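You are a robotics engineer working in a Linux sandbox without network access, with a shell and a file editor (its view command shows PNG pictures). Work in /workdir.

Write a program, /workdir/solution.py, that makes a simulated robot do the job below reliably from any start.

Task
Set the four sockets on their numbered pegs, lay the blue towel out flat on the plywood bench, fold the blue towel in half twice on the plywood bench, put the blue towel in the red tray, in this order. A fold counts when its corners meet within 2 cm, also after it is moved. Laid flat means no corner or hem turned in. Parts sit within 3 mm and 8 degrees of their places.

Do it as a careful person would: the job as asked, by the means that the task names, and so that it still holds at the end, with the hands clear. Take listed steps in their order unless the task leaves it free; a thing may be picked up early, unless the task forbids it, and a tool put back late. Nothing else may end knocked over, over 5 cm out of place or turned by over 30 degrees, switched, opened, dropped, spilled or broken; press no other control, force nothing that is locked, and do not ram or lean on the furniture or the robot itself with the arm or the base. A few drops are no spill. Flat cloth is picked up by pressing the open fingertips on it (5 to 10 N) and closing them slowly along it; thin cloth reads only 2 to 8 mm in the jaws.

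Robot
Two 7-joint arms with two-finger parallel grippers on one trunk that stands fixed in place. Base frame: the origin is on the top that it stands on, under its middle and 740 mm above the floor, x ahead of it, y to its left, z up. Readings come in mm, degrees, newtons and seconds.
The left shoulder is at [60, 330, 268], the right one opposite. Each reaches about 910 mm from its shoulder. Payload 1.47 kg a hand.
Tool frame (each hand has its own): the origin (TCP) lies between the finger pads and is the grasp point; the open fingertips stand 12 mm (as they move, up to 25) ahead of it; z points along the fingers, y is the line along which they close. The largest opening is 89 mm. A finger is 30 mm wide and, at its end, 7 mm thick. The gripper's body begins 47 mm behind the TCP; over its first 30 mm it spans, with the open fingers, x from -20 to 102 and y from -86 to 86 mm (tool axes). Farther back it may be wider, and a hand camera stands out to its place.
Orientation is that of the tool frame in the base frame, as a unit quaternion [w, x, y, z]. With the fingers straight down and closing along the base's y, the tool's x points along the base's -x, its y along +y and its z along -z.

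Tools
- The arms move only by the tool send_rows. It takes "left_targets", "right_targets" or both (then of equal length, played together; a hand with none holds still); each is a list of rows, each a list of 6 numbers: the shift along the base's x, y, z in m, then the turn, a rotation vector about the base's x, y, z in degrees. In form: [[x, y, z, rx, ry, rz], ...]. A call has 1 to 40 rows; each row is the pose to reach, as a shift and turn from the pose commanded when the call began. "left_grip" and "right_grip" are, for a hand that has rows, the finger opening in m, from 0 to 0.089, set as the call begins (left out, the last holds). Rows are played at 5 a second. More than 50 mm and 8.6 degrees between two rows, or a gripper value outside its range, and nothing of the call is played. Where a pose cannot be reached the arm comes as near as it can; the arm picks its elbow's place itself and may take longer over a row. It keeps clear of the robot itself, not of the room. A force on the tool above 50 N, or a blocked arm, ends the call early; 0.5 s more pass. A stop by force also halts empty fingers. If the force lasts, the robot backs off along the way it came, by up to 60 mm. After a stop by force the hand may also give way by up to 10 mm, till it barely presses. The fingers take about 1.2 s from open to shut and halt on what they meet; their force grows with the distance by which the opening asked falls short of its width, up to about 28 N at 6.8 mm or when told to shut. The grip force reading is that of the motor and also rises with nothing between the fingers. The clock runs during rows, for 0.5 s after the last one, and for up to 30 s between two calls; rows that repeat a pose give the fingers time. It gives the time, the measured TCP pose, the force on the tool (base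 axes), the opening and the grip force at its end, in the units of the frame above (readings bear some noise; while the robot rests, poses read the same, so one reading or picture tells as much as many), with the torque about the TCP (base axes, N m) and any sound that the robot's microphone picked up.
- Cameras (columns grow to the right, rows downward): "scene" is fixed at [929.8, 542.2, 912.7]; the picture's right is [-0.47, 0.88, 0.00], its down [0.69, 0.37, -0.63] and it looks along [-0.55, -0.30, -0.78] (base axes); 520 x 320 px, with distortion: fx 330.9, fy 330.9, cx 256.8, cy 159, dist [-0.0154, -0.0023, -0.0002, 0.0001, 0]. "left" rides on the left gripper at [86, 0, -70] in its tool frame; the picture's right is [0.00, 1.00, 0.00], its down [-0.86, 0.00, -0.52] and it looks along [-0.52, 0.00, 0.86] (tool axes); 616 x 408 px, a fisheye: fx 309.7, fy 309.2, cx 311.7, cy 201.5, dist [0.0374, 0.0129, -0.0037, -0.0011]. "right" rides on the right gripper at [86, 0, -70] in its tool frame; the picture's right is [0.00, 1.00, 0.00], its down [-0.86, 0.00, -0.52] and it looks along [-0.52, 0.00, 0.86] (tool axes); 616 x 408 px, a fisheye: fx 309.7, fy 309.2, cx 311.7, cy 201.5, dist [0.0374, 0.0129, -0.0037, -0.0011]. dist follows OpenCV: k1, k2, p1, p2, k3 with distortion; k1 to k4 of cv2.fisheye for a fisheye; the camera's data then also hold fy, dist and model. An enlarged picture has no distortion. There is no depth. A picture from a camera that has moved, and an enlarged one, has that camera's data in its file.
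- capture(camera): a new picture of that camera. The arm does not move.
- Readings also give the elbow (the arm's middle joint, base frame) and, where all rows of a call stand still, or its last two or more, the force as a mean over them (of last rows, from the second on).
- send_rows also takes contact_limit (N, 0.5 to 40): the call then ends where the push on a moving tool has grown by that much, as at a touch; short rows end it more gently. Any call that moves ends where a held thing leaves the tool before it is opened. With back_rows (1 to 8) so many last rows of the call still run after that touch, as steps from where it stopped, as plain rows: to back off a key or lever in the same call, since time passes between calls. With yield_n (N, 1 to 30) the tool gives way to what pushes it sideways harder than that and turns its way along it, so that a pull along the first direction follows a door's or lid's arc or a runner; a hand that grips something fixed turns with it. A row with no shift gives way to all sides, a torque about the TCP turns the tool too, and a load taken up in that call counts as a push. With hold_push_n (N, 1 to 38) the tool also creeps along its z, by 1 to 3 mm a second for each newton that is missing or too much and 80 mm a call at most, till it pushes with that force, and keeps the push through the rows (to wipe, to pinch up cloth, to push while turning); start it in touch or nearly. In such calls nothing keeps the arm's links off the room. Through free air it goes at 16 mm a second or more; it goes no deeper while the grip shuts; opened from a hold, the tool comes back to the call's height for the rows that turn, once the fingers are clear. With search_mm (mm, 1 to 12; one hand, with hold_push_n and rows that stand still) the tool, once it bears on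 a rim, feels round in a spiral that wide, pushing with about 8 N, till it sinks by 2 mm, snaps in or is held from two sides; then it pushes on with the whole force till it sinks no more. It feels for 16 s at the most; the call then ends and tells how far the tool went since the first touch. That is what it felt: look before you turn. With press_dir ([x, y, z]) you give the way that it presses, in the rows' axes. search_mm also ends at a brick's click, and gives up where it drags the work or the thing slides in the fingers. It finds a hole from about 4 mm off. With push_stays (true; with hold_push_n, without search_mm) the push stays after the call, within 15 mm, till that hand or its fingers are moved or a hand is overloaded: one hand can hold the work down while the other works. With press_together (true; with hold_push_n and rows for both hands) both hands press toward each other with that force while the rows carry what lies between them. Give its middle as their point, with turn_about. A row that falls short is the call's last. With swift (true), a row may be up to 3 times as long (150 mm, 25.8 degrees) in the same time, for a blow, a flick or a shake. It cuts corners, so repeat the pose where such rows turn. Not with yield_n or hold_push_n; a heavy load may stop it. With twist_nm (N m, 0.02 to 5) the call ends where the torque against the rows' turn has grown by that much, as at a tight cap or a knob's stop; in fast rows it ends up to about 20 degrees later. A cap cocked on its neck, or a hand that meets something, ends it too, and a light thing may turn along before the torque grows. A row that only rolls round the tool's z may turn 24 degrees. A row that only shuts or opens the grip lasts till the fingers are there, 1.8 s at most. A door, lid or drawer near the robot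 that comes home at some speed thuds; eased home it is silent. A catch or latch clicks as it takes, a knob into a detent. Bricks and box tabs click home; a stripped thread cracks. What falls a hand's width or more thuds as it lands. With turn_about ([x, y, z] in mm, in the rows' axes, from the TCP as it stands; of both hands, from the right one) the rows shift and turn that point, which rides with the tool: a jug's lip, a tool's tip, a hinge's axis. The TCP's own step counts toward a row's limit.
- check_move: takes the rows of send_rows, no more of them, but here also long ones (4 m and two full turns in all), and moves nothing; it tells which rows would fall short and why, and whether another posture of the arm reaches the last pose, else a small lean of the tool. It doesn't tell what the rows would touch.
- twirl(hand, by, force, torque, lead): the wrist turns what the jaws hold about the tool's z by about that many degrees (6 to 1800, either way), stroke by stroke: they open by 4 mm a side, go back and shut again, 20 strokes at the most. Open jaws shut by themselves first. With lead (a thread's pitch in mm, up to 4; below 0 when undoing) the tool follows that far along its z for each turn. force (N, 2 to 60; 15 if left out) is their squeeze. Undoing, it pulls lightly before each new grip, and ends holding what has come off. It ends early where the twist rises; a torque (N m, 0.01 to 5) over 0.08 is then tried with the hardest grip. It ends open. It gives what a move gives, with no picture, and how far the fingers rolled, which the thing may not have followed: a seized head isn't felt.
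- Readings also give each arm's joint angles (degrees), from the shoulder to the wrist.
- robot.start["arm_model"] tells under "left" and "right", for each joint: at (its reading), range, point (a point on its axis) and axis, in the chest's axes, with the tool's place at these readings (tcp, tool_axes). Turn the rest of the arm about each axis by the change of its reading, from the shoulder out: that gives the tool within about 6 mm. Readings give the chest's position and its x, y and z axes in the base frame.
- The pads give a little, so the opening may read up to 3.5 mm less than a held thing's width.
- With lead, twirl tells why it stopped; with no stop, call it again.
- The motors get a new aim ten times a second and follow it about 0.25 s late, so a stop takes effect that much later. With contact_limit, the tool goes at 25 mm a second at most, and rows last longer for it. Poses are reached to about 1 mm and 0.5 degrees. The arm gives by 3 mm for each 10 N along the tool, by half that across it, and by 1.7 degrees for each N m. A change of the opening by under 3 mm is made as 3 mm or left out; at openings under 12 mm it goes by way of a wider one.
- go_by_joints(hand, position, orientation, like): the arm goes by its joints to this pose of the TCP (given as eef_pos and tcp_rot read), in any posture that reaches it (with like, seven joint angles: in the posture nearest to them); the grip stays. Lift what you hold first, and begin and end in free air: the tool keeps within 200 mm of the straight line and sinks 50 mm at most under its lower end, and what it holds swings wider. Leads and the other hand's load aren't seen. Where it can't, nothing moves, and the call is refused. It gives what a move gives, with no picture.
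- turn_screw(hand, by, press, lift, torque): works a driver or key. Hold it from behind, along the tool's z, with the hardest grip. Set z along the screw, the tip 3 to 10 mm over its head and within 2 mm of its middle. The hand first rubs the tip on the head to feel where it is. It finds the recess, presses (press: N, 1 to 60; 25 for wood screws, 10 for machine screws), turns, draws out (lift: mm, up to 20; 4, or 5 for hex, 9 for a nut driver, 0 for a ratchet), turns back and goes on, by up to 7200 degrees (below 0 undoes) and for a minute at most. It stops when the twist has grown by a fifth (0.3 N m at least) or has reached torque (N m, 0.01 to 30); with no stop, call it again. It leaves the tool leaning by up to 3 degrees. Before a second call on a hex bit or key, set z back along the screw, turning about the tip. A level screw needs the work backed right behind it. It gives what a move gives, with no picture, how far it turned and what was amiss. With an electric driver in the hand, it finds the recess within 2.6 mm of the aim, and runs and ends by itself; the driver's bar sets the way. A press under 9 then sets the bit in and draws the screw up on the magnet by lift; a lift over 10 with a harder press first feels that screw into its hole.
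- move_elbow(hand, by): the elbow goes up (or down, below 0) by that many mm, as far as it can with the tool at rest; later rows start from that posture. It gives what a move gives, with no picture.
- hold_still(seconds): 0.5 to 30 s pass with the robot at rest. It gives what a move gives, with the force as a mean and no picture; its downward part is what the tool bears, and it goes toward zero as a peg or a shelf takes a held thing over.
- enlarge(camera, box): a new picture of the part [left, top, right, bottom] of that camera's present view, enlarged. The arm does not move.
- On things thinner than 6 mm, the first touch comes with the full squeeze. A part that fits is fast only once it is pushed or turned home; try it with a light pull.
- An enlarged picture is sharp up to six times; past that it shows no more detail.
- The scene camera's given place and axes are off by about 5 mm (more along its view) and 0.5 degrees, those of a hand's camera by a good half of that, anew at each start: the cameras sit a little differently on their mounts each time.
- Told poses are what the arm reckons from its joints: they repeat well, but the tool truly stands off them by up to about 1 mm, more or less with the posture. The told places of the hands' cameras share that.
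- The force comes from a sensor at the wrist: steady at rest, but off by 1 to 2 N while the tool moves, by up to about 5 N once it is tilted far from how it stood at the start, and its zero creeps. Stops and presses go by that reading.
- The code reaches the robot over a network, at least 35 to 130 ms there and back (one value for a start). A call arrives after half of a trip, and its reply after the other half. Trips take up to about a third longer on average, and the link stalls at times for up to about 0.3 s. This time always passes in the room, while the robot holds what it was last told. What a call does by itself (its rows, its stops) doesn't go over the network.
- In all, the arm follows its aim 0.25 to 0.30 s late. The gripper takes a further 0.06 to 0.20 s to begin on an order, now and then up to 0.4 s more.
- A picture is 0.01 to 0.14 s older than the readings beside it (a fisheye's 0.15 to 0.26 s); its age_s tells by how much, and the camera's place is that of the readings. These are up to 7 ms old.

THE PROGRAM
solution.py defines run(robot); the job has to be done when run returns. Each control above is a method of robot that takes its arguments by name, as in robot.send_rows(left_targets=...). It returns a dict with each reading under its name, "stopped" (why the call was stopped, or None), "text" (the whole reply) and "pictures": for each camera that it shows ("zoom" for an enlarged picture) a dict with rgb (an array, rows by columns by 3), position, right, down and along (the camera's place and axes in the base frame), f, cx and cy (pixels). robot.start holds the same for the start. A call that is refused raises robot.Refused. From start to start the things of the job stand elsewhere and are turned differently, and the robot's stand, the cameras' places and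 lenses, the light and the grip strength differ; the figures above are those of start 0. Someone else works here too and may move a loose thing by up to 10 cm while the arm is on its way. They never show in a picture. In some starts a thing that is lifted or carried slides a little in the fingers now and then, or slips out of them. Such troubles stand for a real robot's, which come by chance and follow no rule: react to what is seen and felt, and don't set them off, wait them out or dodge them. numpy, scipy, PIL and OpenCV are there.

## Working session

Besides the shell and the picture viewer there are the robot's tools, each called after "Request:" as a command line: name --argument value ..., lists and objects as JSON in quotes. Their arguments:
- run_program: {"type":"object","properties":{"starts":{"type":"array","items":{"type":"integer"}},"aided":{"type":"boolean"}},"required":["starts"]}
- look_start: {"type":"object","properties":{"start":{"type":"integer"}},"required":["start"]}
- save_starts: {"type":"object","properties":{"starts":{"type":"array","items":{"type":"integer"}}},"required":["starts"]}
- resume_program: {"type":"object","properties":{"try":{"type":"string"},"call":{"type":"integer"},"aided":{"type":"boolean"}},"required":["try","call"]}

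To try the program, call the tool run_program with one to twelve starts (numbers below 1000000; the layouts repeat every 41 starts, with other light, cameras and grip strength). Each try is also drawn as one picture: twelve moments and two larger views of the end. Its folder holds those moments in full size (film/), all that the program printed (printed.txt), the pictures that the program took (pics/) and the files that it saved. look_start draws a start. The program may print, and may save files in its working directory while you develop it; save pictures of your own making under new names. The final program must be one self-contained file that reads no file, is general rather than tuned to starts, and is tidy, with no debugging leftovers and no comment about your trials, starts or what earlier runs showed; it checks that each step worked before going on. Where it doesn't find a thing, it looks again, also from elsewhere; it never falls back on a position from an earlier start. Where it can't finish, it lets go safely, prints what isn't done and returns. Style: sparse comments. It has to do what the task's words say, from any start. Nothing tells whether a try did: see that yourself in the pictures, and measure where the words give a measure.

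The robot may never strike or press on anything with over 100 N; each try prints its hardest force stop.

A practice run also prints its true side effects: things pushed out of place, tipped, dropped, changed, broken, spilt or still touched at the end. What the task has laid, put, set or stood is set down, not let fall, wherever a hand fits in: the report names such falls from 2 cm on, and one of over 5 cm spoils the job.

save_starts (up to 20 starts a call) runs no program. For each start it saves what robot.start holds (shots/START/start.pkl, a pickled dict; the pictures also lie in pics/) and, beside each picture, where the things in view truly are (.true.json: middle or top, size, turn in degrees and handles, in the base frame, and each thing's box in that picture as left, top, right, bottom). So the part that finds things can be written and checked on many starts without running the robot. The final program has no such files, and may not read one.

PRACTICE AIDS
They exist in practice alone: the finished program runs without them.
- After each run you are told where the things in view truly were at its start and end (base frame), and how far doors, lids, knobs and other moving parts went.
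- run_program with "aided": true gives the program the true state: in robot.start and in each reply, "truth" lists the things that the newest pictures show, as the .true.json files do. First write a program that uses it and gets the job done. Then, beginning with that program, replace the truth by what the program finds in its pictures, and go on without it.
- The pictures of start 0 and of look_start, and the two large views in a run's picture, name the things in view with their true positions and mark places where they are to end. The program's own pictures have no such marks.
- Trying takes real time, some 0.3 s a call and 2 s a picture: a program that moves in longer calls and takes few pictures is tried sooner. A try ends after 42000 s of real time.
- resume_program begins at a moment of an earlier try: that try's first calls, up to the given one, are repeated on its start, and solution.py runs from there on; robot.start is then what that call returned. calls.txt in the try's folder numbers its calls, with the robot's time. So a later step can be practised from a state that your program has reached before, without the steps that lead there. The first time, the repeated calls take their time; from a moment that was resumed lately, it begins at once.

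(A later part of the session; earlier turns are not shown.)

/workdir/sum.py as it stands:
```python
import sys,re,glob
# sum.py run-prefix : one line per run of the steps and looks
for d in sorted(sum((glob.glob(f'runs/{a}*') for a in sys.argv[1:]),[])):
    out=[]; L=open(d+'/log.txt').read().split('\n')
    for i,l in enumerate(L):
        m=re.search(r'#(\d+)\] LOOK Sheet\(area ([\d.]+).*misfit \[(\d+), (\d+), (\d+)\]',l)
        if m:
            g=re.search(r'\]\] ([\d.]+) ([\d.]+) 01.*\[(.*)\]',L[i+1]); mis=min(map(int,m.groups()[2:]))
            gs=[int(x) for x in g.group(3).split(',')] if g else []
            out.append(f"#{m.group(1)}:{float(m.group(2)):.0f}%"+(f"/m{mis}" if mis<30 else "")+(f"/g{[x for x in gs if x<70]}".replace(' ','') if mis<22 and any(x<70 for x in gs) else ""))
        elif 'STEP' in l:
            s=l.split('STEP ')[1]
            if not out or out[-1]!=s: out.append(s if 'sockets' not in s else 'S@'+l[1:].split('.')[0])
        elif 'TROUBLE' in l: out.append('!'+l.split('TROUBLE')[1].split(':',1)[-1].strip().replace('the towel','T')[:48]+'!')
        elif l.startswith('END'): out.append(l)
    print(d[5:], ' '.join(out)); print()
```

Request:
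run_program --starts '[3,7,21,2,0,1,13,6,38,12,17,26]' --aided true

```text
start 3: the program ran to its end; ended at 749 s after 433 calls; force stops 0; side effects: shop towel on the floor; picture: runs/081_start3/film.png
truly, at the start (base frame, mm): thirteen millimetre socket middle [334.0, -87.0, 19.0], turned -30.0 degrees; seventeen millimetre socket middle [231.0, 64.0, 19.0], turned 93.0 degrees; nineteen millimetre socket middle [351.0, 40.0, 19.0], turned 35.0 degrees; twenty-four millimetre socket middle [140.0, -26.0, 19.0], turned 165.0 degrees; blue towel middle [390.0, 137.0, 18.0], its own corners [[348.0, 77.0, 3.0], [497.0, 156.0, 1.0], [451.0, 201.0, 21.0], [238.0, 85.0, 1.0]], 24% lying open; plywood bench top [318.0, 247.0, 0.0], turned 45.0 degrees; red tray top [616.0, 393.0, 4.0], turned 26.0 degrees; red tray middle [616.0, 393.0, 15.0], turned 26.0 degrees
truly, at the end (base frame, mm): thirteen millimetre socket middle [188.0, -191.0, 31.0], turned -45.0 degrees; seventeen millimetre socket middle [151.0, -154.0, 31.0], turned 135.0 degrees; nineteen millimetre socket middle [115.0, -117.0, 31.0], turned 45.0 degrees; twenty-four millimetre socket middle [78.0, -80.0, 31.0], turned 135.0 degrees; blue towel middle [423.0, -183.0, -730.0], its own corners [[524.0, -383.0, -733.0], [305.0, -116.0, -712.0], [301.0, 2.0, -725.0], [375.0, -204.0, -720.0]], 34% lying open; plywood bench top [318.0, 247.0, 0.0], turned 45.0 degrees; red tray top [616.0, 393.0, 4.0], turned 26.0 degrees
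TROUBLE late

start 7: the program ran to its end; ended at 889 s after 477 calls; force stops 0; side effects: none; picture: runs/081_start7/film.png
truly, at the start (base frame, mm): thirteen millimetre socket middle [75.0, 16.0, 19.0], turned 43.0 degrees; seventeen millimetre socket middle [285.0, -185.0, 19.0], turned -86.0 degrees; nineteen millimetre socket middle [129.0, 147.0, 19.0], turned 145.0 degrees; twenty-four millimetre socket middle [236.0, -88.0, 19.0], turned -150.0 degrees; blue towel middle [381.0, 144.0, 16.0], its own corners [[342.0, 88.0, 1.0], [489.0, 168.0, 1.0], [450.0, 202.0, 24.0], [233.0, 94.0, 1.0]], 26% lying open; plywood bench top [318.0, 247.0, 0.0], turned 45.0 degrees; red tray top [602.0, 400.0, 4.0], turned 60.0 degrees; red tray middle [602.0, 400.0, 15.0], turned 60.0 degrees
truly, at the end (base frame, mm): thirteen millimetre socket middle [188.0, -191.0, 31.0], turned 46.0 degrees; seventeen millimetre socket middle [151.0, -154.0, 31.0], turned -45.0 degrees; nineteen millimetre socket middle [115.0, -117.0, 31.0], turned -136.0 degrees; twenty-four millimetre socket middle [78.0, -80.0, 31.0], turned -135.0 degrees; blue towel middle [390.0, 157.0, 15.0], its own corners [[282.0, 124.0, 4.0], [485.0, 245.0, 7.0], [409.0, 226.0, 1.0], [294.0, -2.0, 21.0]], 31% lying open; plywood bench top [318.0, 247.0, 0.0], turned 45.0 degrees; red tray top [602.0, 400.0, 4.0], turned 60.0 degrees
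TROUBLE late

start 21: the program ran to its end; ended at 910 s after 492 calls; force stops 0; side effects: none; picture: runs/081_start21/film.png
truly, at the start (base frame, mm): thirteen millimetre socket middle [201.0, -143.0, 19.0], turned -180.0 degrees; seventeen millimetre socket middle [111.0, -35.0, 19.0], turned -163.0 degrees; nineteen millimetre socket middle [179.0, -80.0, 19.0], turned 21.0 degrees; twenty-four millimetre socket middle [3.0, -168.0, 19.0], turned 146.0 degrees; blue towel middle [233.0, 107.0, 15.0], its own corners [[260.0, 45.0, 1.0], [274.0, 206.0, 1.0], [219.0, 193.0, 26.0], [201.0, -44.0, 1.0]], 26% lying open; plywood bench top [150.0, 100.0, 0.0], turned 90.0 degrees; red tray top [193.0, 534.0, 4.0], turned 83.0 degrees
truly, at the end (base frame, mm): thirteen millimetre socket middle [368.0, -302.0, 31.0], turned 176.0 degrees; seventeen millimetre socket middle [316.0, -302.0, 31.0], turned 179.0 degrees; nineteen millimetre socket middle [264.0, -302.0, 31.0], turned -1.0 degrees; twenty-four millimetre socket middle [213.0, -302.0, 31.0], turned 90.0 degrees; blue towel middle [430.0, 16.0, 5.0], its own corners [[437.0, -224.0, 5.0], [297.0, 116.0, 24.0], [454.0, 257.0, 5.0], [304.0, -90.0, 1.0]], 56% lying open; plywood bench top [150.0, 100.0, 0.0], turned 90.0 degrees; red tray top [193.0, 534.0, 4.0], turned 83.0 degrees; red tray middle [193.0, 534.0, 15.0], turned 83.0 degrees
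TROUBLE late

start 2: the program ran to its end; ended at 786 s after 425 calls; force stops 0; side effects: none; picture: runs/081_start2/film.png
truly, at the start (base frame, mm): thirteen millimetre socket middle [350.0, 121.0, 19.0], turned 144.0 degrees; seventeen millimetre socket middle [129.0, 98.0, 19.0], turned 173.0 degrees; nineteen millimetre socket middle [217.0, -82.0, 19.0], turned 142.0 degrees; twenty-four millimetre socket middle [267.0, -21.0, 19.0], turned 171.0 degrees; blue towel middle [246.0, -216.0, 15.0], its own corners [[253.0, -162.0, 1.0], [166.0, -295.0, 1.0], [230.0, -305.0, 19.0], [325.0, -88.0, 1.0]], 26% lying open; plywood bench top [300.0, -250.0, 0.0], turned -90.0 degrees; red tray top [208.0, -663.0, 4.0], turned -92.0 degrees; red tray middle [208.0, -663.0, 15.0], turned -92.0 degrees
truly, at the end (base frame, mm): thirteen millimetre socket middle [82.0, 152.0, 31.0], turned 90.0 degrees; seventeen millimetre socket middle [134.0, 152.0, 31.0], turned -178.0 degrees; nineteen millimetre socket middle [186.0, 152.0, 31.0], turned 179.0 degrees; twenty-four millimetre socket middle [238.0, 152.0, 31.0], turned -179.0 degrees; blue towel middle [423.0, 303.0, 14.0], its own corners [[361.0, 371.0, 7.0], [380.0, 292.0, 30.0], [426.0, 129.0, 1.0], [476.0, 403.0, -58.0]], 24% lying open; plywood bench top [300.0, -250.0, 0.0], turned -90.0 degrees; red tray top [208.0, -663.0, 4.0], turned -92.0 degrees
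TROUBLE late

start 0: the program ran to its end; ended at 428 s after 954 calls; force stops 0; side effects: shop towel on the floor; picture: runs/081_start0/film.png
truly, at the start (base frame, mm): thirteen millimetre socket middle [221.0, 5.0, 19.0], turned 171.0 degrees; seventeen millimetre socket middle [188.0, -43.0, 19.0], turned -121.0 degrees; nineteen millimetre socket middle [294.0, -32.0, 19.0], turned 137.0 degrees; twenty-four millimetre socket middle [128.0, 136.0, 19.0], turned -59.0 degrees; blue towel middle [443.0, 139.0, 16.0], its own corners [[408.0, 83.0, 1.0], [549.0, 162.0, 1.0], [514.0, 208.0, 23.0], [303.0, 75.0, 1.0]], 28% lying open; plywood bench top [318.0, 247.0, 0.0], turned 45.0 degrees; red tray top [542.0, 450.0, 4.0], turned 56.0 degrees; red tray middle [542.0, 450.0, 15.0], turned 56.0 degrees
truly, at the end (base frame, mm): thirteen millimetre socket middle [189.0, -191.0, 31.0], turned 135.0 degrees; seventeen millimetre socket middle [152.0, -154.0, 31.0], turned -135.0 degrees; nineteen millimetre socket middle [114.0, -117.0, 31.0], turned 135.0 degrees; twenty-four millimetre socket middle [78.0, -81.0, 31.0], turned 47.0 degrees; blue towel middle [354.0, -185.0, -723.0], its own corners [[327.0, -117.0, -739.0], [221.0, -156.0, -739.0], [461.0, -271.0, -739.0], [298.0, -157.0, -739.0]], 24% lying open; plywood bench top [318.0, 247.0, 0.0], turned 45.0 degrees; red tray top [542.0, 450.0, 4.0], turned 56.0 degrees
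TROUBLE the towel is not laid out and folded

start 1: the program ran to its end; ended at 1223 s after 624 calls; force stops 0; side effects: none; picture: runs/081_start1/film.png
truly, at the start (base frame, mm): thirteen millimetre socket middle [214.0, 53.0, 19.0], turned 105.0 degrees; seventeen millimetre socket middle [307.0, 3.0, 19.0], turned -24.0 degrees; nineteen millimetre socket middle [269.0, -128.0, 19.0], turned 45.0 degrees; twenty-four millimetre socket middle [165.0, 97.0, 19.0], turned -89.0 degrees; blue towel middle [378.0, 228.0, 15.0], its own corners [[322.0, 214.0, 1.0], [474.0, 193.0, 1.0], [456.0, 256.0, 13.0], [237.0, 257.0, 1.0]], 25% lying open; plywood bench top [318.0, 247.0, 0.0], turned 45.0 degrees; red tray top [630.0, 457.0, 4.0], turned 27.0 degrees; red tray middle [630.0, 457.0, 15.0], turned 27.0 degrees
truly, at the end (base frame, mm): thirteen millimetre socket middle [189.0, -191.0, 31.0], turned 134.0 degrees; seventeen millimetre socket middle [151.0, -154.0, 31.0], turned -44.0 degrees; nineteen millimetre socket middle [114.0, -117.0, 31.0], turned 135.0 degrees; twenty-four millimetre socket middle [78.0, -80.0, 31.0], turned -45.0 degrees; blue towel middle [322.0, -160.0, -27.0], its own corners [[398.0, -176.0, -214.0], [257.0, -174.0, 2.0], [200.0, 42.0, 1.0], [326.0, -239.0, -81.0]], 30% lying open; plywood bench top [318.0, 247.0, 0.0], turned 45.0 degrees; red tray top [630.0, 457.0, 4.0], turned 27.0 degrees; red tray middle [630.0, 457.0, 15.0], turned 27.0 degrees
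TROUBLE late

start 13: the program ran to its end; ended at 770 s after 409 calls; force stops 0; side effects: none; picture: runs/081_start13/film.png
truly, at the start (base frame, mm): thirteen millimetre socket middle [444.0, -233.0, 19.0], turned 101.0 degrees; seventeen millimetre socket middle [431.0, -165.0, 19.0], turned -53.0 degrees; nineteen millimetre socket middle [367.0, -175.0, 19.0], turned -102.0 degrees; twenty-four millimetre socket middle [262.0, -132.0, 19.0], turned -151.0 degrees; blue towel middle [294.0, 134.0, 15.0], its own corners [[261.0, 77.0, 2.0], [385.0, 172.0, 1.0], [333.0, 204.0, 15.0], [176.0, 36.0, 1.0]], 25% lying open; plywood bench top [150.0, 100.0, 0.0], turned 90.0 degrees; red tray top [254.0, 539.0, 4.0], turned 78.0 degrees; red tray middle [254.0, 539.0, 15.0], turned 78.0 degrees
truly, at the end (base frame, mm): thirteen millimetre socket middle [369.0, -302.0, 31.0], turned 90.0 degrees; seventeen millimetre socket middle [316.0, -302.0, 31.0], turned -91.0 degrees; nineteen millimetre socket middle [264.0, -302.0, 31.0], turned -89.0 degrees; twenty-four millimetre socket middle [212.0, -302.0, 31.0], turned -179.0 degrees; blue towel middle [474.0, -297.0, 12.0], its own corners [[489.0, -276.0, 1.0], [403.0, -277.0, 2.0], [504.0, -316.0, -123.0], [524.0, -278.0, -4.0]], 14% lying open; plywood bench top [150.0, 100.0, 0.0], turned 90.0 degrees; red tray top [254.0, 539.0, 4.0], turned 78.0 degrees; red tray middle [254.0, 539.0, 15.0], turned 78.0 degrees
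TROUBLE late

start 6: the program ran to its end; ended at 744 s after 432 calls; force stops 0; side effects: none; picture: runs/081_start6/film.png
truly, at the start (base frame, mm): thirteen millimetre socket middle [365.0, -336.0, 19.0], turned 96.0 degrees; seventeen millimetre socket middle [238.0, -214.0, 19.0], turned -151.0 degrees; nineteen millimetre socket middle [218.0, -300.0, 19.0], turned 18.0 degrees; twenty-four millimetre socket middle [442.0, -166.0, 19.0], turned -63.0 degrees; blue towel middle [300.0, 21.0, 16.0], its own corners [[304.0, -41.0, 1.0], [362.0, 112.0, 1.0], [295.0, 125.0, 24.0], [248.0, -133.0, 1.0]], 25% lying open; plywood bench top [150.0, 0.0, 0.0], turned 90.0 degrees; red tray top [308.0, 428.0, 4.0], turned 98.0 degrees
truly, at the end (base frame, mm): thirteen millimetre socket middle [369.0, -402.0, 31.0], turned 90.0 degrees; seventeen millimetre socket middle [317.0, -401.0, 31.0], turned 90.0 degrees; nineteen millimetre socket middle [265.0, -402.0, 31.0], turned 0.0 degrees; twenty-four millimetre socket middle [212.0, -402.0, 31.0], turned -91.0 degrees; blue towel middle [383.0, 20.0, 7.0], its own corners [[476.0, 208.0, 1.0], [212.0, -39.0, 11.0], [349.0, -232.0, 5.0], [259.0, 143.0, 1.0]], 53% lying open; plywood bench top [150.0, 0.0, 0.0], turned 90.0 degrees; red tray top [308.0, 428.0, 4.0], turned 98.0 degrees; red tray middle [308.0, 428.0, 15.0], turned 98.0 degrees
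TROUBLE late

start 38: the program ran to its end; ended at 1108 s after 599 calls; force stops 0; side effects: none; picture: runs/081_start38/film.png
truly, at the start (base frame, mm): thirteen millimetre socket middle [116.0, -76.0, 19.0], turned -174.0 degrees; seventeen millimetre socket middle [322.0, -5.0, 19.0], turned 149.0 degrees; nineteen millimetre socket middle [364.0, 129.0, 19.0], turned 113.0 degrees; twenty-four millimetre socket middle [214.0, -84.0, 19.0], turned -21.0 degrees; blue towel middle [248.0, -260.0, 16.0], its own corners [[258.0, -214.0, 1.0], [170.0, -339.0, 1.0], [242.0, -360.0, 14.0], [343.0, -119.0, 1.0]], 27% lying open; plywood bench top [300.0, -250.0, 0.0], turned -90.0 degrees; red tray top [216.0, -684.0, 4.0], turned -114.0 degrees
truly, at the end (base frame, mm): thirteen millimetre socket middle [82.0, 152.0, 31.0], turned 90.0 degrees; seventeen millimetre socket middle [134.0, 152.0, 31.0], turned 180.0 degrees; nineteen millimetre socket middle [186.0, 152.0, 31.0], turned 91.0 degrees; twenty-four millimetre socket middle [238.0, 152.0, 31.0], turned 1.0 degrees; blue towel middle [383.0, 179.0, 17.0], its own corners [[357.0, 31.0, 1.0], [425.0, 193.0, 22.0], [434.0, 362.0, 1.0], [376.0, 100.0, 9.0]], 23% lying open; plywood bench top [300.0, -250.0, 0.0], turned -90.0 degrees; red tray top [216.0, -684.0, 4.0], turned -114.0 degrees; red tray middle [216.0, -684.0, 15.0], turned -114.0 degrees
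TROUBLE late

start 12: the program ran to its end; ended at 894 s after 498 calls; force stops 0; side effects: none; picture: runs/081_start12/film.png
truly, at the start (base frame, mm): thirteen millimetre socket middle [83.0, 152.0, 19.0], turned -66.0 degrees; seventeen millimetre socket middle [284.0, 19.0, 19.0], turned 42.0 degrees; nineteen millimetre socket middle [172.0, -24.0, 19.0], turned 4.0 degrees; twenty-four millimetre socket middle [104.0, -234.0, 19.0], turned -85.0 degrees; blue towel middle [453.0, 164.0, 20.0], its own corners [[422.0, 130.0, 1.0], [567.0, 170.0, 1.0], [521.0, 231.0, 13.0], [301.0, 167.0, 1.0]], 26% lying open; plywood bench top [318.0, 247.0, 0.0], turned 45.0 degrees; red tray top [655.0, 463.0, 4.0], turned 50.0 degrees; red tray middle [655.0, 463.0, 15.0], turned 50.0 degrees
truly, at the end (base frame, mm): thirteen millimetre socket middle [188.0, -191.0, 31.0], turned 45.0 degrees; seventeen millimetre socket middle [151.0, -154.0, 31.0], turned 45.0 degrees; nineteen millimetre socket middle [115.0, -117.0, 31.0], turned 45.0 degrees; twenty-four millimetre socket middle [78.0, -80.0, 31.0], turned -135.0 degrees; blue towel middle [345.0, 361.0, 16.0], its own corners [[341.0, 299.0, 1.0], [383.0, 435.0, 15.0], [439.0, 345.0, 2.0], [310.0, 190.0, 20.0]], 28% lying open; plywood bench top [318.0, 247.0, 0.0], turned 45.0 degrees; red tray top [655.0, 463.0, 4.0], turned 50.0 degrees; red tray middle [655.0, 463.0, 15.0], turned 50.0 degrees
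TROUBLE late

start 17: the program ran to its end; ended at 454 s after 373 calls; force stops 0; side effects: none; picture: runs/081_start17/film.png
truly, at the start (base frame, mm): thirteen millimetre socket middle [343.0, -196.0, 19.0], turned -128.0 degrees; seventeen millimetre socket middle [368.0, -134.0, 19.0], turned 174.0 degrees; nineteen millimetre socket middle [84.0, -220.0, 19.0], turned 65.0 degrees; twenty-four millimetre socket middle [267.0, -134.0, 19.0], turned -107.0 degrees; blue towel middle [312.0, 106.0, 16.0], its own corners [[297.0, 49.0, 1.0], [398.0, 173.0, 1.0], [345.0, 195.0, 23.0], [218.0, 18.0, 1.0]], 24% lying open; plywood bench top [150.0, 100.0, 0.0], turned 90.0 degrees; red tray top [301.0, 484.0, 4.0], turned 102.0 degrees
truly, at the end (base frame, mm): thirteen millimetre socket middle [368.0, -302.0, 31.0], turned -179.0 degrees; seventeen millimetre socket middle [316.0, -302.0, 31.0], turned -179.0 degrees; nineteen millimetre socket middle [309.0, -246.0, 19.0], turned -136.0 degrees; twenty-four millimetre socket middle [212.0, -302.0, 31.0], turned -91.0 degrees; blue towel middle [312.0, 106.0, 16.0], its own corners [[297.0, 49.0, 1.0], [398.0, 173.0, 1.0], [345.0, 195.0, 23.0], [218.0, 18.0, 1.0]], 24% lying open; plywood bench top [150.0, 100.0, 0.0], turned 90.0 degrees; red tray top [301.0, 484.0, 4.0], turned 102.0 degrees
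TROUBLE not on its peg: socket 19

start 26: the program ran to its end; ended at 587 s after 1029 calls; force stops 0; side effects: none; picture: runs/081_start26/film.png
truly, at the start (base frame, mm): thirteen millimetre socket middle [246.0, -100.0, 19.0], turned -169.0 degrees; seventeen millimetre socket middle [337.0, -109.0, 19.0], turned 137.0 degrees; nineteen millimetre socket middle [386.0, -59.0, 19.0], turned -32.0 degrees; twenty-four millimetre socket middle [237.0, -263.0, 19.0], turned -83.0 degrees; blue towel middle [383.0, 191.0, 23.0], its own corners [[370.0, 143.0, 1.0], [486.0, 238.0, 1.0], [435.0, 260.0, 23.0], [237.0, 141.0, 1.0]], 25% lying open; plywood bench top [318.0, 247.0, 0.0], turned 45.0 degrees; red tray top [639.0, 459.0, 4.0], turned 40.0 degrees; red tray middle [639.0, 459.0, 15.0], turned 40.0 degrees
truly, at the end (base frame, mm): thirteen millimetre socket middle [188.0, -191.0, 31.0], turned -134.0 degrees; seventeen millimetre socket middle [151.0, -154.0, 31.0], turned 135.0 degrees; nineteen millimetre socket middle [115.0, -117.0, 31.0], turned -45.0 degrees; twenty-four millimetre socket middle [78.0, -81.0, 31.0], turned -135.0 degrees; blue towel middle [339.0, 379.0, 22.0], its own corners [[347.0, 407.0, 8.0], [346.0, 438.0, 3.0], [342.0, 354.0, 1.0], [321.0, 330.0, 1.0]], 19% lying open; plywood bench top [318.0, 247.0, 0.0], turned 45.0 degrees; red tray top [639.0, 459.0, 4.0], turned 40.0 degrees
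TROUBLE the towel is not laid out and folded
```

```bash
cd /workdir && ls && ls runs | tail -20 && wc -l src/*.py && python3 sum.py 081 | head -300
```

```text
__pycache__
b.sh
ed.py
exp
last.sh
lg.sh
lib.py
log.txt
looks.py
mk.sh
old
pics
runs
shots
show.sh
solution.py
src
start0
sum.py
t.sh
t_col.py
t_fing.py
t_fk.py
t_geo.py
t_lay.py
t_rail.py
t_sock.py
t_x.py
tmp
tools.py
z.sh
073_start1
074_start1
075_start1
076_start1
077_start1
078_start1
079_start1
080_start1
081_start0
081_start1
081_start12
081_start13
081_start17
081_start2
081_start21
081_start26
081_start3
081_start38
081_start6
081_start7
   243 src/arms.py
   161 src/base.py
    93 src/bench.py
   153 src/cloth.py
    89 src/dbg.py
    59 src/dbg2.py
    38 src/edges.py
    87 src/eyes.py
   242 src/folder.py
   380 src/sockets.py
   261 src/things.py
   454 src/towel.py
  2260 total
081_start0 S@124 #27:28% gather trail !T slipped! gather trail !T slipped! trail !T is not in sight! !there is no view of T! #38:10% !T is not in sight! #40:11% !T is out of reach! !there is no view of T! !there is no view of T! !there is no view of T! !there is no view of T! !there is no view of T! !there is no view of T! !there is no view of T! !there is no view of T! !there is no view of T! !there is no view of T! !there is no view of T! !there is no view of T! !there is no view of T! !there is no view of T! !there is no view of T! !there is no view of T! !there is no view of T! !there is no view of T! !there is no view of T! !there is no view of T! !there is no view of T! !there is no view of T! !there is no view of T! !there is no view of T! !there is no view of T! !there is no view of T! !there is no view of T! !there is no view of T! !there is no view of T! !there is no view of T! !there is no view of T! !there is no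 view of T! !there is no view of T! !there is no view of T! !end T is not laid out and folded! END 395.1

081_start1 S@112 #27:24% gather trail !T slipped! !T slipped! #42:38% gather trail take_peak #64:22% gather trail !T's end is not in sight! trail !T's end is not in sight! trail !T's end is not in sight! trail !T's end is not in sight! trail !T's end is not in sight! !no corner was found! gather trail !T's end is not in sight! trail !T's end is not in sight! trail !T's end is not in sight! trail !T's end is not in sight! trail !T's end is not in sight! !no corner was found! trail !end late! END 1222.7

081_start12 S@130 #27:26% gather trail take_peak !T slipped! !T slipped! gather trail !T's end is not in sight! trail !no two corners were found! !end late! END 894.0

081_start13 S@109 #27:25% !the pinch is empty! #29:26% gather trail take_peak !T does not lie as expected! !T does not lie as expected! !T does not lie as expected! #38:61% spread #41:61% spread !T slipped! gather trail !there is no room for T! trail #48:22% gather trail !no corner was found! gather trail !no corner was found! trail !end late! END 770.2

081_start17 !socket 19! END 454.1

081_start2 S@116 #27:26% gather trail !T slipped! !T slipped! #29:26% gather trail !T is out of reach! !no corner was found! gather trail !T is out of reach! !no corner was found! trail #42:24% gather trail !T is out of reach! !no corner was found! gather trail !T is out of reach! !no corner was found! trail #53:23% gather trail !T slipped! !T slipped! !end late! END 786.1

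081_start21 S@164 #34:25% gather trail !T cannot be lifted there! gather trail !T cannot be lifted there! trail #53:31% gather trail take_peak !end late! END 910.0

081_start26 S@108 #27:24% gather trail !T is out of reach! trail !T is out of reach! trail !T is out of reach! !no corner was found! gather trail !a move was cut short: stopped in row 17 (right h! !a move was cut short: stopped in row 17 (right h! #38:13% gather trail !no corner was found! gather trail !no corner was found! trail !there is no view of T! !there is no view of T! !there is no view of T! !there is no view of T! !there is no view of T! !there is no view of T! !there is no view of T! !there is no view of T! !there is no view of T! !there is no view of T! !there is no view of T! !there is no view of T! !there is no view of T! !there is no view of T! !there is no view of T! !there is no view of T! !there is no view of T! !there is no view of T! !there is no view of T! !there is no view of T! !there is no view of T! !there is no view of T! !there is no view of T! !there is no view of T! !there is no view of T! !there is no view of T! !there is no view of T! !there is no view of T! !there is no view of T! !there is no view of T! !there is no view of T! !there is no view of T! !there is no view of T! !there is no view of T! !there is no view of T! !there is no view of T! !end T is not laid out and folded! END 552.1

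081_start3 S@165 #36:23% !the pinch is empty! #38:25% gather trail !T slipped! !T slipped! #40:25% gather trail !a move was cut short: stopped in row 18 (right h! !a move was cut short: stopped in row 18 (right h! #42:18% gather trail !there is no room for T! gather trail !T cannot be lifted there! trail !end late! END 748.9

081_start38 S@117 #27:26% gather trail !a move was cut short: stopped in row 9 (right ha! !a move was cut short: stopped in row 9 (right ha! #29:36% gather trail take_peak #38:50% gather trail !a move was cut short: stopped in row 7 (left han! !a move was cut short: stopped in row 7 (left han! #41:28% gather trail take_peak #53:45% gather trail !T's end is not in sight! trail !T's end is not in sight! !no corner was found! gather trail !T's end is not in sight! trail !T's end is not in sight! !no corner was found! trail !end late! END 1108.3

081_start6 S@247 #39:24% gather trail !T's end is not in sight! trail take_peak #58:33% gather trail take_peak !end late! END 743.5

081_start7 S@166 #29:26% gather trail !there is no room for T! gather trail take_peak #53:52% gather trail !a move was cut short: stopped in row 6 (left han! !a move was cut short: stopped in row 6 (left han! !end late! END 889.0
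```

```bash
cd /workdir && cat src/towel.py
```

```text
HOVER = 150.0
PRESS2 = 16
PINCH, SCOOP, BITE, DEEP = 36.0, 55.0, 42.0, 50.0


def on_tips(xy, z, yaw, lean=(0.0, 0.0)):
    """The pose that has the shut fingertips at this place."""
    p = pose(xy, z, yaw, lean)
    p[:3] += swing(p[4:]).apply(24 * UP)
    return p


def tips_of(p):
    return p[:3] - swing(p[4:]).apply(24 * UP)


def shifted(p, by):
    return p + np.r_[by, 0, 0, 0, 0]


class Spot:
    """A place to take hold, the heading along which the jaws close there, and that in which the cloth runs off.

    From a closer view, update tells where the place has got to."""

    def __init__(self, xy, closing, inward=0.0, update=None, opening=PINCH, corner=False):
        self.xy, self.closing, self.inward = xy, closing, inward
        self.update, self.opening, self.corner = update, opening, corner
        self.layers = 1

    @classmethod
    def on_hem(cls, sheet, hem, along):
        xy = hem.spot(along)
        return cls(xy, heading(hem.along), heading(hem.tip.inward), lambda seen: xy + sheet.slide(seen, xy))

    @classmethod
    def on_corner(cls, sheet, tip, depth=38.0):
        xy = tip.xy + depth * tip.inward
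        return cls(xy, heading(tip.inward), heading(tip.inward), lambda seen: xy + sheet.slide(seen, xy), corner=True)

    @classmethod
    def anywhere(cls, xy, closing, inward):
        def update(seen):
            if seen.depth(xy) < 8:
                raise Trouble("the towel does not lie as expected")
            return xy

        return cls(xy, closing, inward, update)


class ClothHands:
    """Pinching, hanging and laying, with the choice of where."""

    def __init__(self, worker):
        self.worker, self.arms, self.eyes, self.bench = worker, worker.arms, worker.eyes, worker.bench
        self.holding = {}
        self.spoilt = []

    def map_room(self, tray):
        def inside(mask):
            return (ndimage.distance_transform_edt(mask) - ndimage.distance_transform_edt(~mask)) * bench.grid.step

        bench = self.bench
        xy = bench.grid.points()[..., :2]
        bench.relief = np.maximum(130.0 * ndimage.binary_dilation(bench.wall), 30.0 * (abs(tray.gap(xy) + 2) < 9))
        free = ~bench.wall & (tray.gap(xy) > 0) & (bench.rail.gap(xy) > 0) & (np.linalg.norm(xy, axis=2) > 55)
        for hand in HANDS:
            free &= np.linalg.norm(xy - self.arms.shoulder[hand][:2], axis=2) > 68
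        self.room, self.clear = inside(free & bench.top), inside(free)
        cells = xy[::4, ::4][self.room[::4, ::4] > 10]
        self.cells = cells[self.awkward("left", cells) + self.awkward("right", cells) < 40]
        self.centre = self.cells[np.argmin(self.cramped(self.cells, 250) / 20 + self.awkward_pair(
            self.cells + [0, 230], self.cells - [0, 230]))]

    def cramped(self, xy, margin):
        return (np.maximum(0, margin - self.bench.lookup(self.room, xy)) / 10) ** 2

    def hemmed_in(self, xy, margin):
        """As cramped, but beyond the bench's edge there is room."""
        return (np.maximum(0, margin - self.bench.lookup(self.clear, xy)) / 10) ** 2

    def awkward(self, hand, xy):
        """A quick guess at the strain of working at these places."""
        own, apart = (np.linalg.norm(xy - self.arms.shoulder[h][:2], axis=-1) for h in (hand, other(hand)))
        return ((np.maximum(0, 300 - own) / 45) ** 2 + (np.maximum(0, own - 540) / 55) ** 2
                + (np.maximum(0, 300 - apart) / 30) ** 2 + (np.maximum(0, 130 - xy[..., 0]) / 30) ** 2)

    def awkward_pair(self, a, b):
        sine = (a - b)[..., 1] / np.linalg.norm(a - b, axis=-1)
        return np.minimum(self.awkward("left", a) + self.awkward("right", b) + 2 * (1 - sine) ** 4,
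                          self.awkward("left", b) + self.awkward("right", a) + 2 * (1 + sine) ** 4)

    def aloft(self, hand, xy, z, yaw):
        """The fingertips at this place, as nearly down as the arm's length allows."""
        out = self.arms.outward(hand, xy)
        sense = 1 if self.arms.stretch(hand, on_tips(xy, z, yaw)) > 400 else -1
        for lean in range(0, 64, 3):
            p = on_tips(xy, max(z, 7 + lean / 4), yaw, sense * lean * out)
            if 190 < self.arms.stretch(hand, p) < 610:
                break
        return p

    def facing(self, hand, xy, inward):
        """The yaw at which the held cloth runs off in this direction, as far as the wrist allows."""
        middle = self.arms.azimuth(hand, xy)
        return middle + np.clip(wrap(inward - self.holding[hand].inward - middle), -115, 115)

    def toil(self, hand, p, opening=PINCH):
        """The strain of a pose; without bound where the hand would touch something other than the bench."""
        points = p[:3] + tool_rot(p).apply(hand_points(opening))
        height = self.bench.height(points[:, :2], margin=6, cloth=0)
        return math.inf if ((height > 0) & (points[:, 2] < height + 5)).any() else self.arms.strain(hand, p)

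    def pinches(self, hand, spot):
        """Cost and pose of each way for this hand to take hold there."""
        options = []
        for turn, pitch in itertools.product((90, -90), (0,) if spot.opening == SCOOP else (0, -12, -24, 12, 24)):
            yaw = self.arms.easy_yaw(hand, spot.xy, spot.closing + turn)
            p = on_tips(spot.xy + np.sign(pitch) * 8 * toward(yaw), abs(pitch) / 4, yaw, pitch * toward(yaw))
            cost = self.toil(hand, p, spot.opening) + abs(pitch) / 15 + 5 * sum(dist(p, old) < 14 for old in self.spoilt)
            if cost < math.inf:
                options.append((cost, p))
        return sorted(options, key=lambda o: o[0])

    def singles(self, hands, spot, cost=0.0):
        return [(cost + more, {hand: (p, spot)}) for hand in hands for more, p in self.pinches(hand, spot)]

    def pairings(self, first, second):
        for a, b in (HANDS, HANDS[::-1]):
            crossing = 2 * (1 - self.worker.side(a) * unit(first.xy - second.xy)[1]) ** 4
            for (cost, p), (more, q) in itertools.product(self.pinches(a, first), self.pinches(b, second)):
                gap = min(hand_gap(p, q), hand_gap(on_tips(first.xy, 0, p[3]), on_tips(second.xy, 0, q[3])))
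                if gap > 16:
                    yield cost + more + crossing + (max(0, 45 - gap) / 16) ** 2, {a: (p, first), b: (q, second)}

    def hover(self, p):
        return raised(p, HOVER - p[2])

    def approach(self, grips):
        """Brings the hands, one after the other, over their pinches if the way down is open."""
        arms = self.arms
        for order in itertools.permutations(grips):
            ways = {hand: [arms.aim[hand]] for hand in grips}
            for hand in order:
                for p in arms.way(hand, self.hover(grips[hand][0]), TRAVEL):
                    for h in grips:
                        ways[h].append(p if h == hand else ways[h][-1])
            if arms.possible({h: ways[h] + [grips[h][0]] for h in grips}):
                for hand in order:
                    p, spot = grips[hand]
                    arms.move(hand, *arms.way(hand, self.hover(p), TRAVEL), grip=spot.opening)
                return True
        return False

    def reach(self, options):
        """Approaches the cheapest option that works; each is a cost and, hand by hand, a pose and its spot."""
        options = sorted(options, key=lambda o: o[0])[:8]
        for afresh in (False, True):
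            for hand in HANDS:
                if hand not in self.holding and (afresh or self.arms.astray(hand)):
                    self.worker.park(hand)
            for _, grips in options:
                for hand in HANDS:
                    if hand not in grips and hand not in self.holding:
                        self.worker.park(hand)
                if self.approach(grips):
                    return grips
        raise Trouble("the towel is out of reach")

    def glance(self, hand):
        return Sheet(self.bench, [self.eyes.look(hand)], self.arms.aim[hand], half=300, step=1.0)

    def peek(self, hand, xy, closing):
        """The towel round this place and its plainly seen corners; the view is widest along the closing heading."""
        options = []
        for turn in (0, 30, -30, 60, -60):
            spot = Spot(xy, closing + turn)
            for cost, p in self.pinches(hand, spot):
                options.append((cost + abs(turn) / 8, {hand: (shifted(p, -30 * toward(p[3])), spot)}))
        self.reach(options)
        sheet = self.glance(hand)
        return sheet, [t for t in sheet.tips if all(dist(t.xy, xy) > 10 for xy in sheet.hidden)]

    def take(self, options):
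        """Both hands look before either touches, and they close together, so that neither pulls the other's place away."""
        grips, poses = self.reach(options), {}
        self.spoilt += [p for p, _ in grips.values()]
        for hand, (p, spot) in grips.items():
            poses[hand] = shifted(p, spot.update(self.glance(hand)) - spot.xy)
        self.arms.follow({hand: [self.hover(p), raised(p, 30)] for hand, p in poses.items()})
        for hand, (p, spot) in grips.items():
            self.holding[hand] = copy.copy(spot)
            self.holding[hand].inward -= p[3]
        self.scoop(hand, poses[hand], spot) if spot.opening == SCOOP else self.pinch(poses, spot.layers)
        if min(map(self.arms.width, grips)) < 0.7:
            raise Trouble("the pinch is empty")
        del self.spoilt[-len(grips):]
        return grips

    def touch(self, hand, p):
        halt = self.arms.attempt({hand: [raised(p, -5)]}, contact_limit=4)
        if not halt or "reach" in halt:
            raise Trouble("the fingers met nothing")

    def pinch(self, poses, layers):
        """Under a firmer press the lower of two layers comes up too."""
        arms, (press, least) = self.arms, ((7, 0.7), (PRESS2, 3.3))[layers - 1]
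        for opening in (PINCH, PINCH + 8):
            for hand, p in poses.items():
                arms.move(hand, raised(p, 16), grip=opening)
                self.touch(hand, p)
            for width, rows in ((opening, 5), (0, 2 * layers))[2 - layers:]:
                arms.grip(list(poses), width, rows=rows, hold_push_n=press, press_dir=[0, 0, -1])
            poses, press = {hand: p for hand, p in poses.items() if arms.width(hand) < least}, 1.4 * press
            if not poses:
                break

    def scoop(self, hand, p, spot):
        """The inner finger pins the layers, the outer one sweeps their edges up against it."""
        arms, inward = self.arms, toward(spot.inward)
        p = p + np.r_[0, 0, 0, 0, 3 * inward]
        arms.move(hand, raised(p, 16))
        self.touch(hand, p)
        p = raised(arms.aim[hand], -2)
        arms.move(hand, p)
        for opening in (46, 38, 29, 21, 12, 0):
            step = shifted(p, (SCOOP - max(opening, 6)) / 2 * inward)
            arms.send({hand: [raised(step, fingertip(opening) - fingertip(SCOOP))]}, {hand: opening})

    def line(self):
        """Middle, heading and length of the line from the right fingertips to the left."""
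        a, b = (tips_of(self.arms.aim[hand])[:2] for hand in HANDS)
        return (a + b) / 2, 90 + wrap(heading(a - b) - 90), dist(a, b)

    def abreast(self, stations, turns):
        """Way points of both hands; a station is a line's middle, heading, length and height."""
        return {hand: [self.aloft(hand, middle + self.worker.side(hand) * span / 2 * toward(angle), z, angle + turns[hand])
                       for middle, angle, span, z in stations] for hand in HANDS}

    def turns(self):
        return {hand: self.arms.aim[hand][3] - self.line()[1] for hand in HANDS}

    def hoist(self, z, longest, untwist=False):
        """Lifts what both hands hold and pulls it taut. Gives the span."""
        arms, turns = self.arms, self.turns()
        middle, angle, span = self.line()
        if untwist:
            turns = {h: self.facing(h, arms.aim[h], angle + 90 + 90 * self.worker.side(h)) - angle for h in HANDS}
        for share in (0, 0.3, 0.6, 1):
            stations = [(middle + share * u ** 2 * (self.centre - middle), angle, span - 4, u * z) for u in (1 / 3, 2 / 3, 1)]
            taut = self.abreast([(stations[-1][0], angle, longest, z)], turns)
            ways = self.abreast(stations, turns)
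            if arms.possible({hand: ways[hand] + taut[hand] for hand in HANDS}):
                break
        else:
            raise Trouble("the towel cannot be lifted there")
        arms.follow(ways, speed=130)

        def tension():
            return (arms.force("right") - arms.force("left"))[:2] @ toward(angle) / 2

        slack = tension()
        for _ in range(4):
            if not arms.attempt(taut, contact_limit=2.2) or tension() > slack + 1.3:
                break
        self.check_hold()
        return self.line()[2]

    def check_hold(self):
        if min(self.arms.width(hand) for hand in self.holding) < 0.5:
            raise Trouble("the towel slipped")

    def descent(self, hang, drag, last=7):
        """How far short of its end and how high the held edge goes while a hanging sheet is laid."""
        taut = [(hang * u ** 2 + drag * (0.6 * u ** 3 + 0.4 * u), hang * u) for u in (0.85, 0.65, 0.45, 0.25)]
        return [(hang + drag + 45, hang + 22), *taut, (0, last)]

    def lay_places(self, shape, span, drag, sides, onward):
        """Where to lay a hanging sheet: cost, middle and heading of the held line, direction of travel."""
        cover = np.linspace(np.linspace(shape[0], shape[1], 5), np.linspace(shape[3], shape[2], 5), 6).reshape(-1, 2)
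        places = []
        for angle, side in itertools.product(range(0, 181, 10), sides):
            e = toward(angle)
            n = side * across(e)

            def place(s, t):
                return self.cells + s * e - t * n

            cost = np.max([self.cramped(place(s, t), 40) + self.hemmed_in(place(s, t + drag), 10) / 3 for s, t in cover], 0)
            cost[cost > 40] = math.inf
            for back, weight in ((0, 1), (cover[:, 1].max() + drag + 45, 0.15)):
                cost += weight * (self.awkward("left", place(span / 2, back)) + self.awkward("right", place(-span / 2, back)))
            cost += 2 * (1 - e[1]) ** 4 + onward(place)
            for _ in range(2):
                best = int(np.argmin(cost))
                places.append((cost[best], self.cells[best], angle, n))
                cost = cost + 99 * (np.linalg.norm(self.cells - self.cells[best], axis=1) < 35)
        return sorted(places, key=lambda p: p[0])

    def lay(self, shape, drag, sides, onward, last=7):
        """Draws what hangs between the hands down on the bench; shape is its outline along and behind the held line."""
        arms, turns = self.arms, self.turns()
        middle, angle_now, span = self.line()
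        hang = max(t for _, t in shape)
        options = []
        for cost, end, angle, n in self.lay_places(shape, span, drag, sides, onward)[:30]:
            down = [(end - back * n, angle, span - 3, z) for back, z in self.descent(hang, drag, last)]
            over = [(middle + s * (down[0][0] - middle), angle_now + s * (angle - angle_now), *down[0][2:])
                    for s in (0.25, 0.5, 0.75, 1)]
            over, down = self.abreast(over, turns), self.abreast(down, turns)
            cost += sum(max(self.toil(hand, p) for p in down[hand]) for hand in HANDS)
            options.append((cost + abs(angle - angle_now) / 60, (end, angle, n), over, down))
        for cost, place, over, down in sorted(options, key=lambda o: o[0]):
            if cost < math.inf and arms.possible({hand: over[hand] + down[hand] for hand in HANDS}):
                arms.follow(over, speed=140)
                arms.wait(0.5)
                self.check_hold()
                arms.follow(down, speed=110)
                return place
        raise Trouble("there is no room for the towel")

    def release(self, hands):
        hands = list(hands)
        for hand in hands:
            del self.holding[hand]
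        self.arms.grip(hands, 30)
        self.arms.attempt({hand: [raised(self.arms.aim[hand], 100)] for hand in hands})

    def unpinch(self, n):
        """Lands the two held corners tip outward, draws them taut and opens the pinches while pressing."""
        arms, line = self.arms, toward(self.line()[1])

        def moved(*steps):
            return {hand: [raised(shifted(arms.aim[hand], out * self.worker.side(hand) * line + on * n), up)
                           for out, on, up in steps] for hand in HANDS}

        arms.follow(moved((-10, -3, -13), (-17, -5, -21), (-3, 13, -21)), speed=60)
        for hand in HANDS:
            arms.attempt({hand: [raised(arms.aim[hand], -12)]}, contact_limit=4)
        self.holding = {}
        arms.send(moved(*[(0, 0, -2.4)] * 4), {hand: 40 for hand in HANDS})
        arms.attempt(moved((14, 14, 0)), speed=60)
        arms.attempt(moved((0, 0, 100)))

    def smooth_out(self, hand, way):
        """Lets go of a scooped edge, strokes it out and presses it down."""
        arms = self.arms
        del self.holding[hand]
        arms.grip(hand, 28)
        arms.move(hand, raised(shifted(arms.aim[hand], (BITE + 2) * way), -1), speed=50)
        arms.attempt({hand: [raised(arms.aim[hand], -14)]}, contact_limit=6)
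        arms.move(hand, raised(arms.aim[hand], 80), speed=100)

    def pat(self, hand, xy, closing):
        """Presses the cloth down with shut fingertips."""
        (p, _), = self.reach(self.singles([hand], Spot(xy, closing, opening=0))).values()
        self.arms.move(hand, raised(p, 16))
        self.arms.attempt({hand: [raised(p, -5)]}, contact_limit=8)
        self.arms.move(hand, self.hover(p))

    def trail(self, hand, turn=0):
        """Hangs the towel from one hand and draws its lowest end along the bench. Gives about where that is, and the way."""
        arms, free, side = self.arms, other(hand), self.worker.side(hand)
        self.worker.park(free)
        options, now = [], tips_of(arms.aim[hand])
        high = 60 * self.holding[hand].corner
        stations = (-170, 535), (-110, 470), (40, 350), (265, 260 + high), (285, 190 + high)
        for angle in range(15 * side, 180 * side, 15 * side):
            d = toward(angle)
            cost = sum(self.cramped(self.cells + t * d, room)
                       for t, room in ((-140, 50), (-50, 100), (60, 100), (170, 60), (250, 10)))
            cost += self.awkward(free, self.cells) + self.awkward(hand, self.cells + 285 * d) / 3 + 3 * (1 - abs(d[1])) ** 2
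            cost += (np.maximum(0, np.linalg.norm(self.cells - 170 * d - arms.shoulder[hand][:2], axis=1) - 480) / 50) ** 2
            tail = self.cells[np.argmin(cost)]
            middle = arms.azimuth(hand, tail + 50 * d)
            yaw = self.facing(hand, tail + 50 * d, angle + 180) + turn
            yaw -= 180 * np.sign(yaw - middle) * (abs(yaw - middle) > 116)
            way = [self.aloft(hand, now, max(now[2], 200), arms.aim[hand][3])]
            way += [self.aloft(hand, tail + t * d, z, yaw) for t, z in stations]
            options.append((cost.min() + max(self.toil(hand, p) for p in way[1:]) / 3, tail, d, way))
        for cost, tail, d, way in sorted(options, key=lambda o: o[0])[:8]:
            if cost < math.inf and arms.possible({hand: way}):
                arms.move(hand, *way[:2], speed=200)
                arms.wait(1)
                self.check_hold()
                arms.move(hand, *way[2:], speed=130)
                return tail, d
        raise Trouble("there is no room for the towel")

    def find_end(self, hand, tail, d):
        """The trailed towel as the other hand sees it, and the tip at its end."""
        xy = tail - 20 * d
        for _ in range(3):
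            try:
                sheet, tips = self.peek(other(hand), xy, heading(d))
                end = sheet.line[np.argmin(sheet.line @ d)]
            except Trouble:
                tips, end = [], tail + 110 * d
            tips = [tip for tip in tips if (tip.xy - end) @ d < 25]
            if (end - tail) @ d > 60 and self.arms.aim[hand][2] > 170:
                self.arms.move(hand, self.aloft(hand, tail + 305 * d, 100, self.arms.aim[hand][3]), speed=130)
            elif tips and all(dist(tips[0].xy, spot) > 45 for spot in sheet.hidden):
                return sheet, min(tips, key=lambda tip: tip.xy @ d)
            xy = end + 20 * d
        raise Trouble("the towel's end is not in sight")

    def take_end(self, hand):
        """Takes the hanging towel's lowest corner with the other hand; one that lands folded is trailed anew."""
        free = other(hand)
        turns = (0, 90, -45, 45, -90) if self.holding[hand].corner else (0, 90, -45)
        for turn in turns:
            tail, d = self.trail(hand, turn)
            self.check_hold()
            try:
                sheet, tip = self.find_end(hand, tail, d)
                options = []
                if tip.flaw < (7.5 if turn in turns[:2] else 10):
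                    options += self.singles([free], Spot.on_corner(sheet, tip, DEEP))
                if turn == turns[-1]:
                    xy = min(tip.xy + 95 * np.array([tip.inward, d]), key=lambda xy: -sheet.depth(xy))
                    options += self.singles([free], Spot.anywhere(xy, heading(d), heading(d)), 25)
                if options:
                    return self.take(options)
            except Trouble:
                if free in self.holding:
                    self.release([free])
        raise Trouble("no corner was found")

    def put_down(self, hand):
        """Lowers this hand's hold to the bench, a little toward the open, and lets go."""
        p = self.arms.aim[hand]
        xy = tips_of(p)[:2] + 50 * unit(self.centre - p[:2])
        floor = self.bench.height(xy + Grid((0, 0), 60, 15).points()[..., :2], cloth=0).max()
        if tips_of(p)[2] > floor + 35:
            self.arms.attempt({hand: [self.aloft(hand, xy, floor + 30, p[3])]}, speed=150)
        self.release([hand])

    def keep_one(self):
        """After a mishap: lets go with all but one hand that still has the towel aloft, and names it."""
        arms = self.arms
        aloft = [hand for hand in self.holding if arms.width(hand) > 0.5 and arms.pos(hand)[2] > 90]
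        for hand in [hand for hand in self.holding if hand not in aloft[:1]]:
            self.release([hand])
        return aloft[0] if aloft else None

    def let_go(self):
        """Puts down whatever is still held, in the open."""
        hand = self.keep_one()
        if hand:
            with contextlib.suppress(Trouble):
                self.trail(hand)
            self.put_down(hand)
        for hand in HANDS:
            self.arms.withdraw(hand, HOVER)
```

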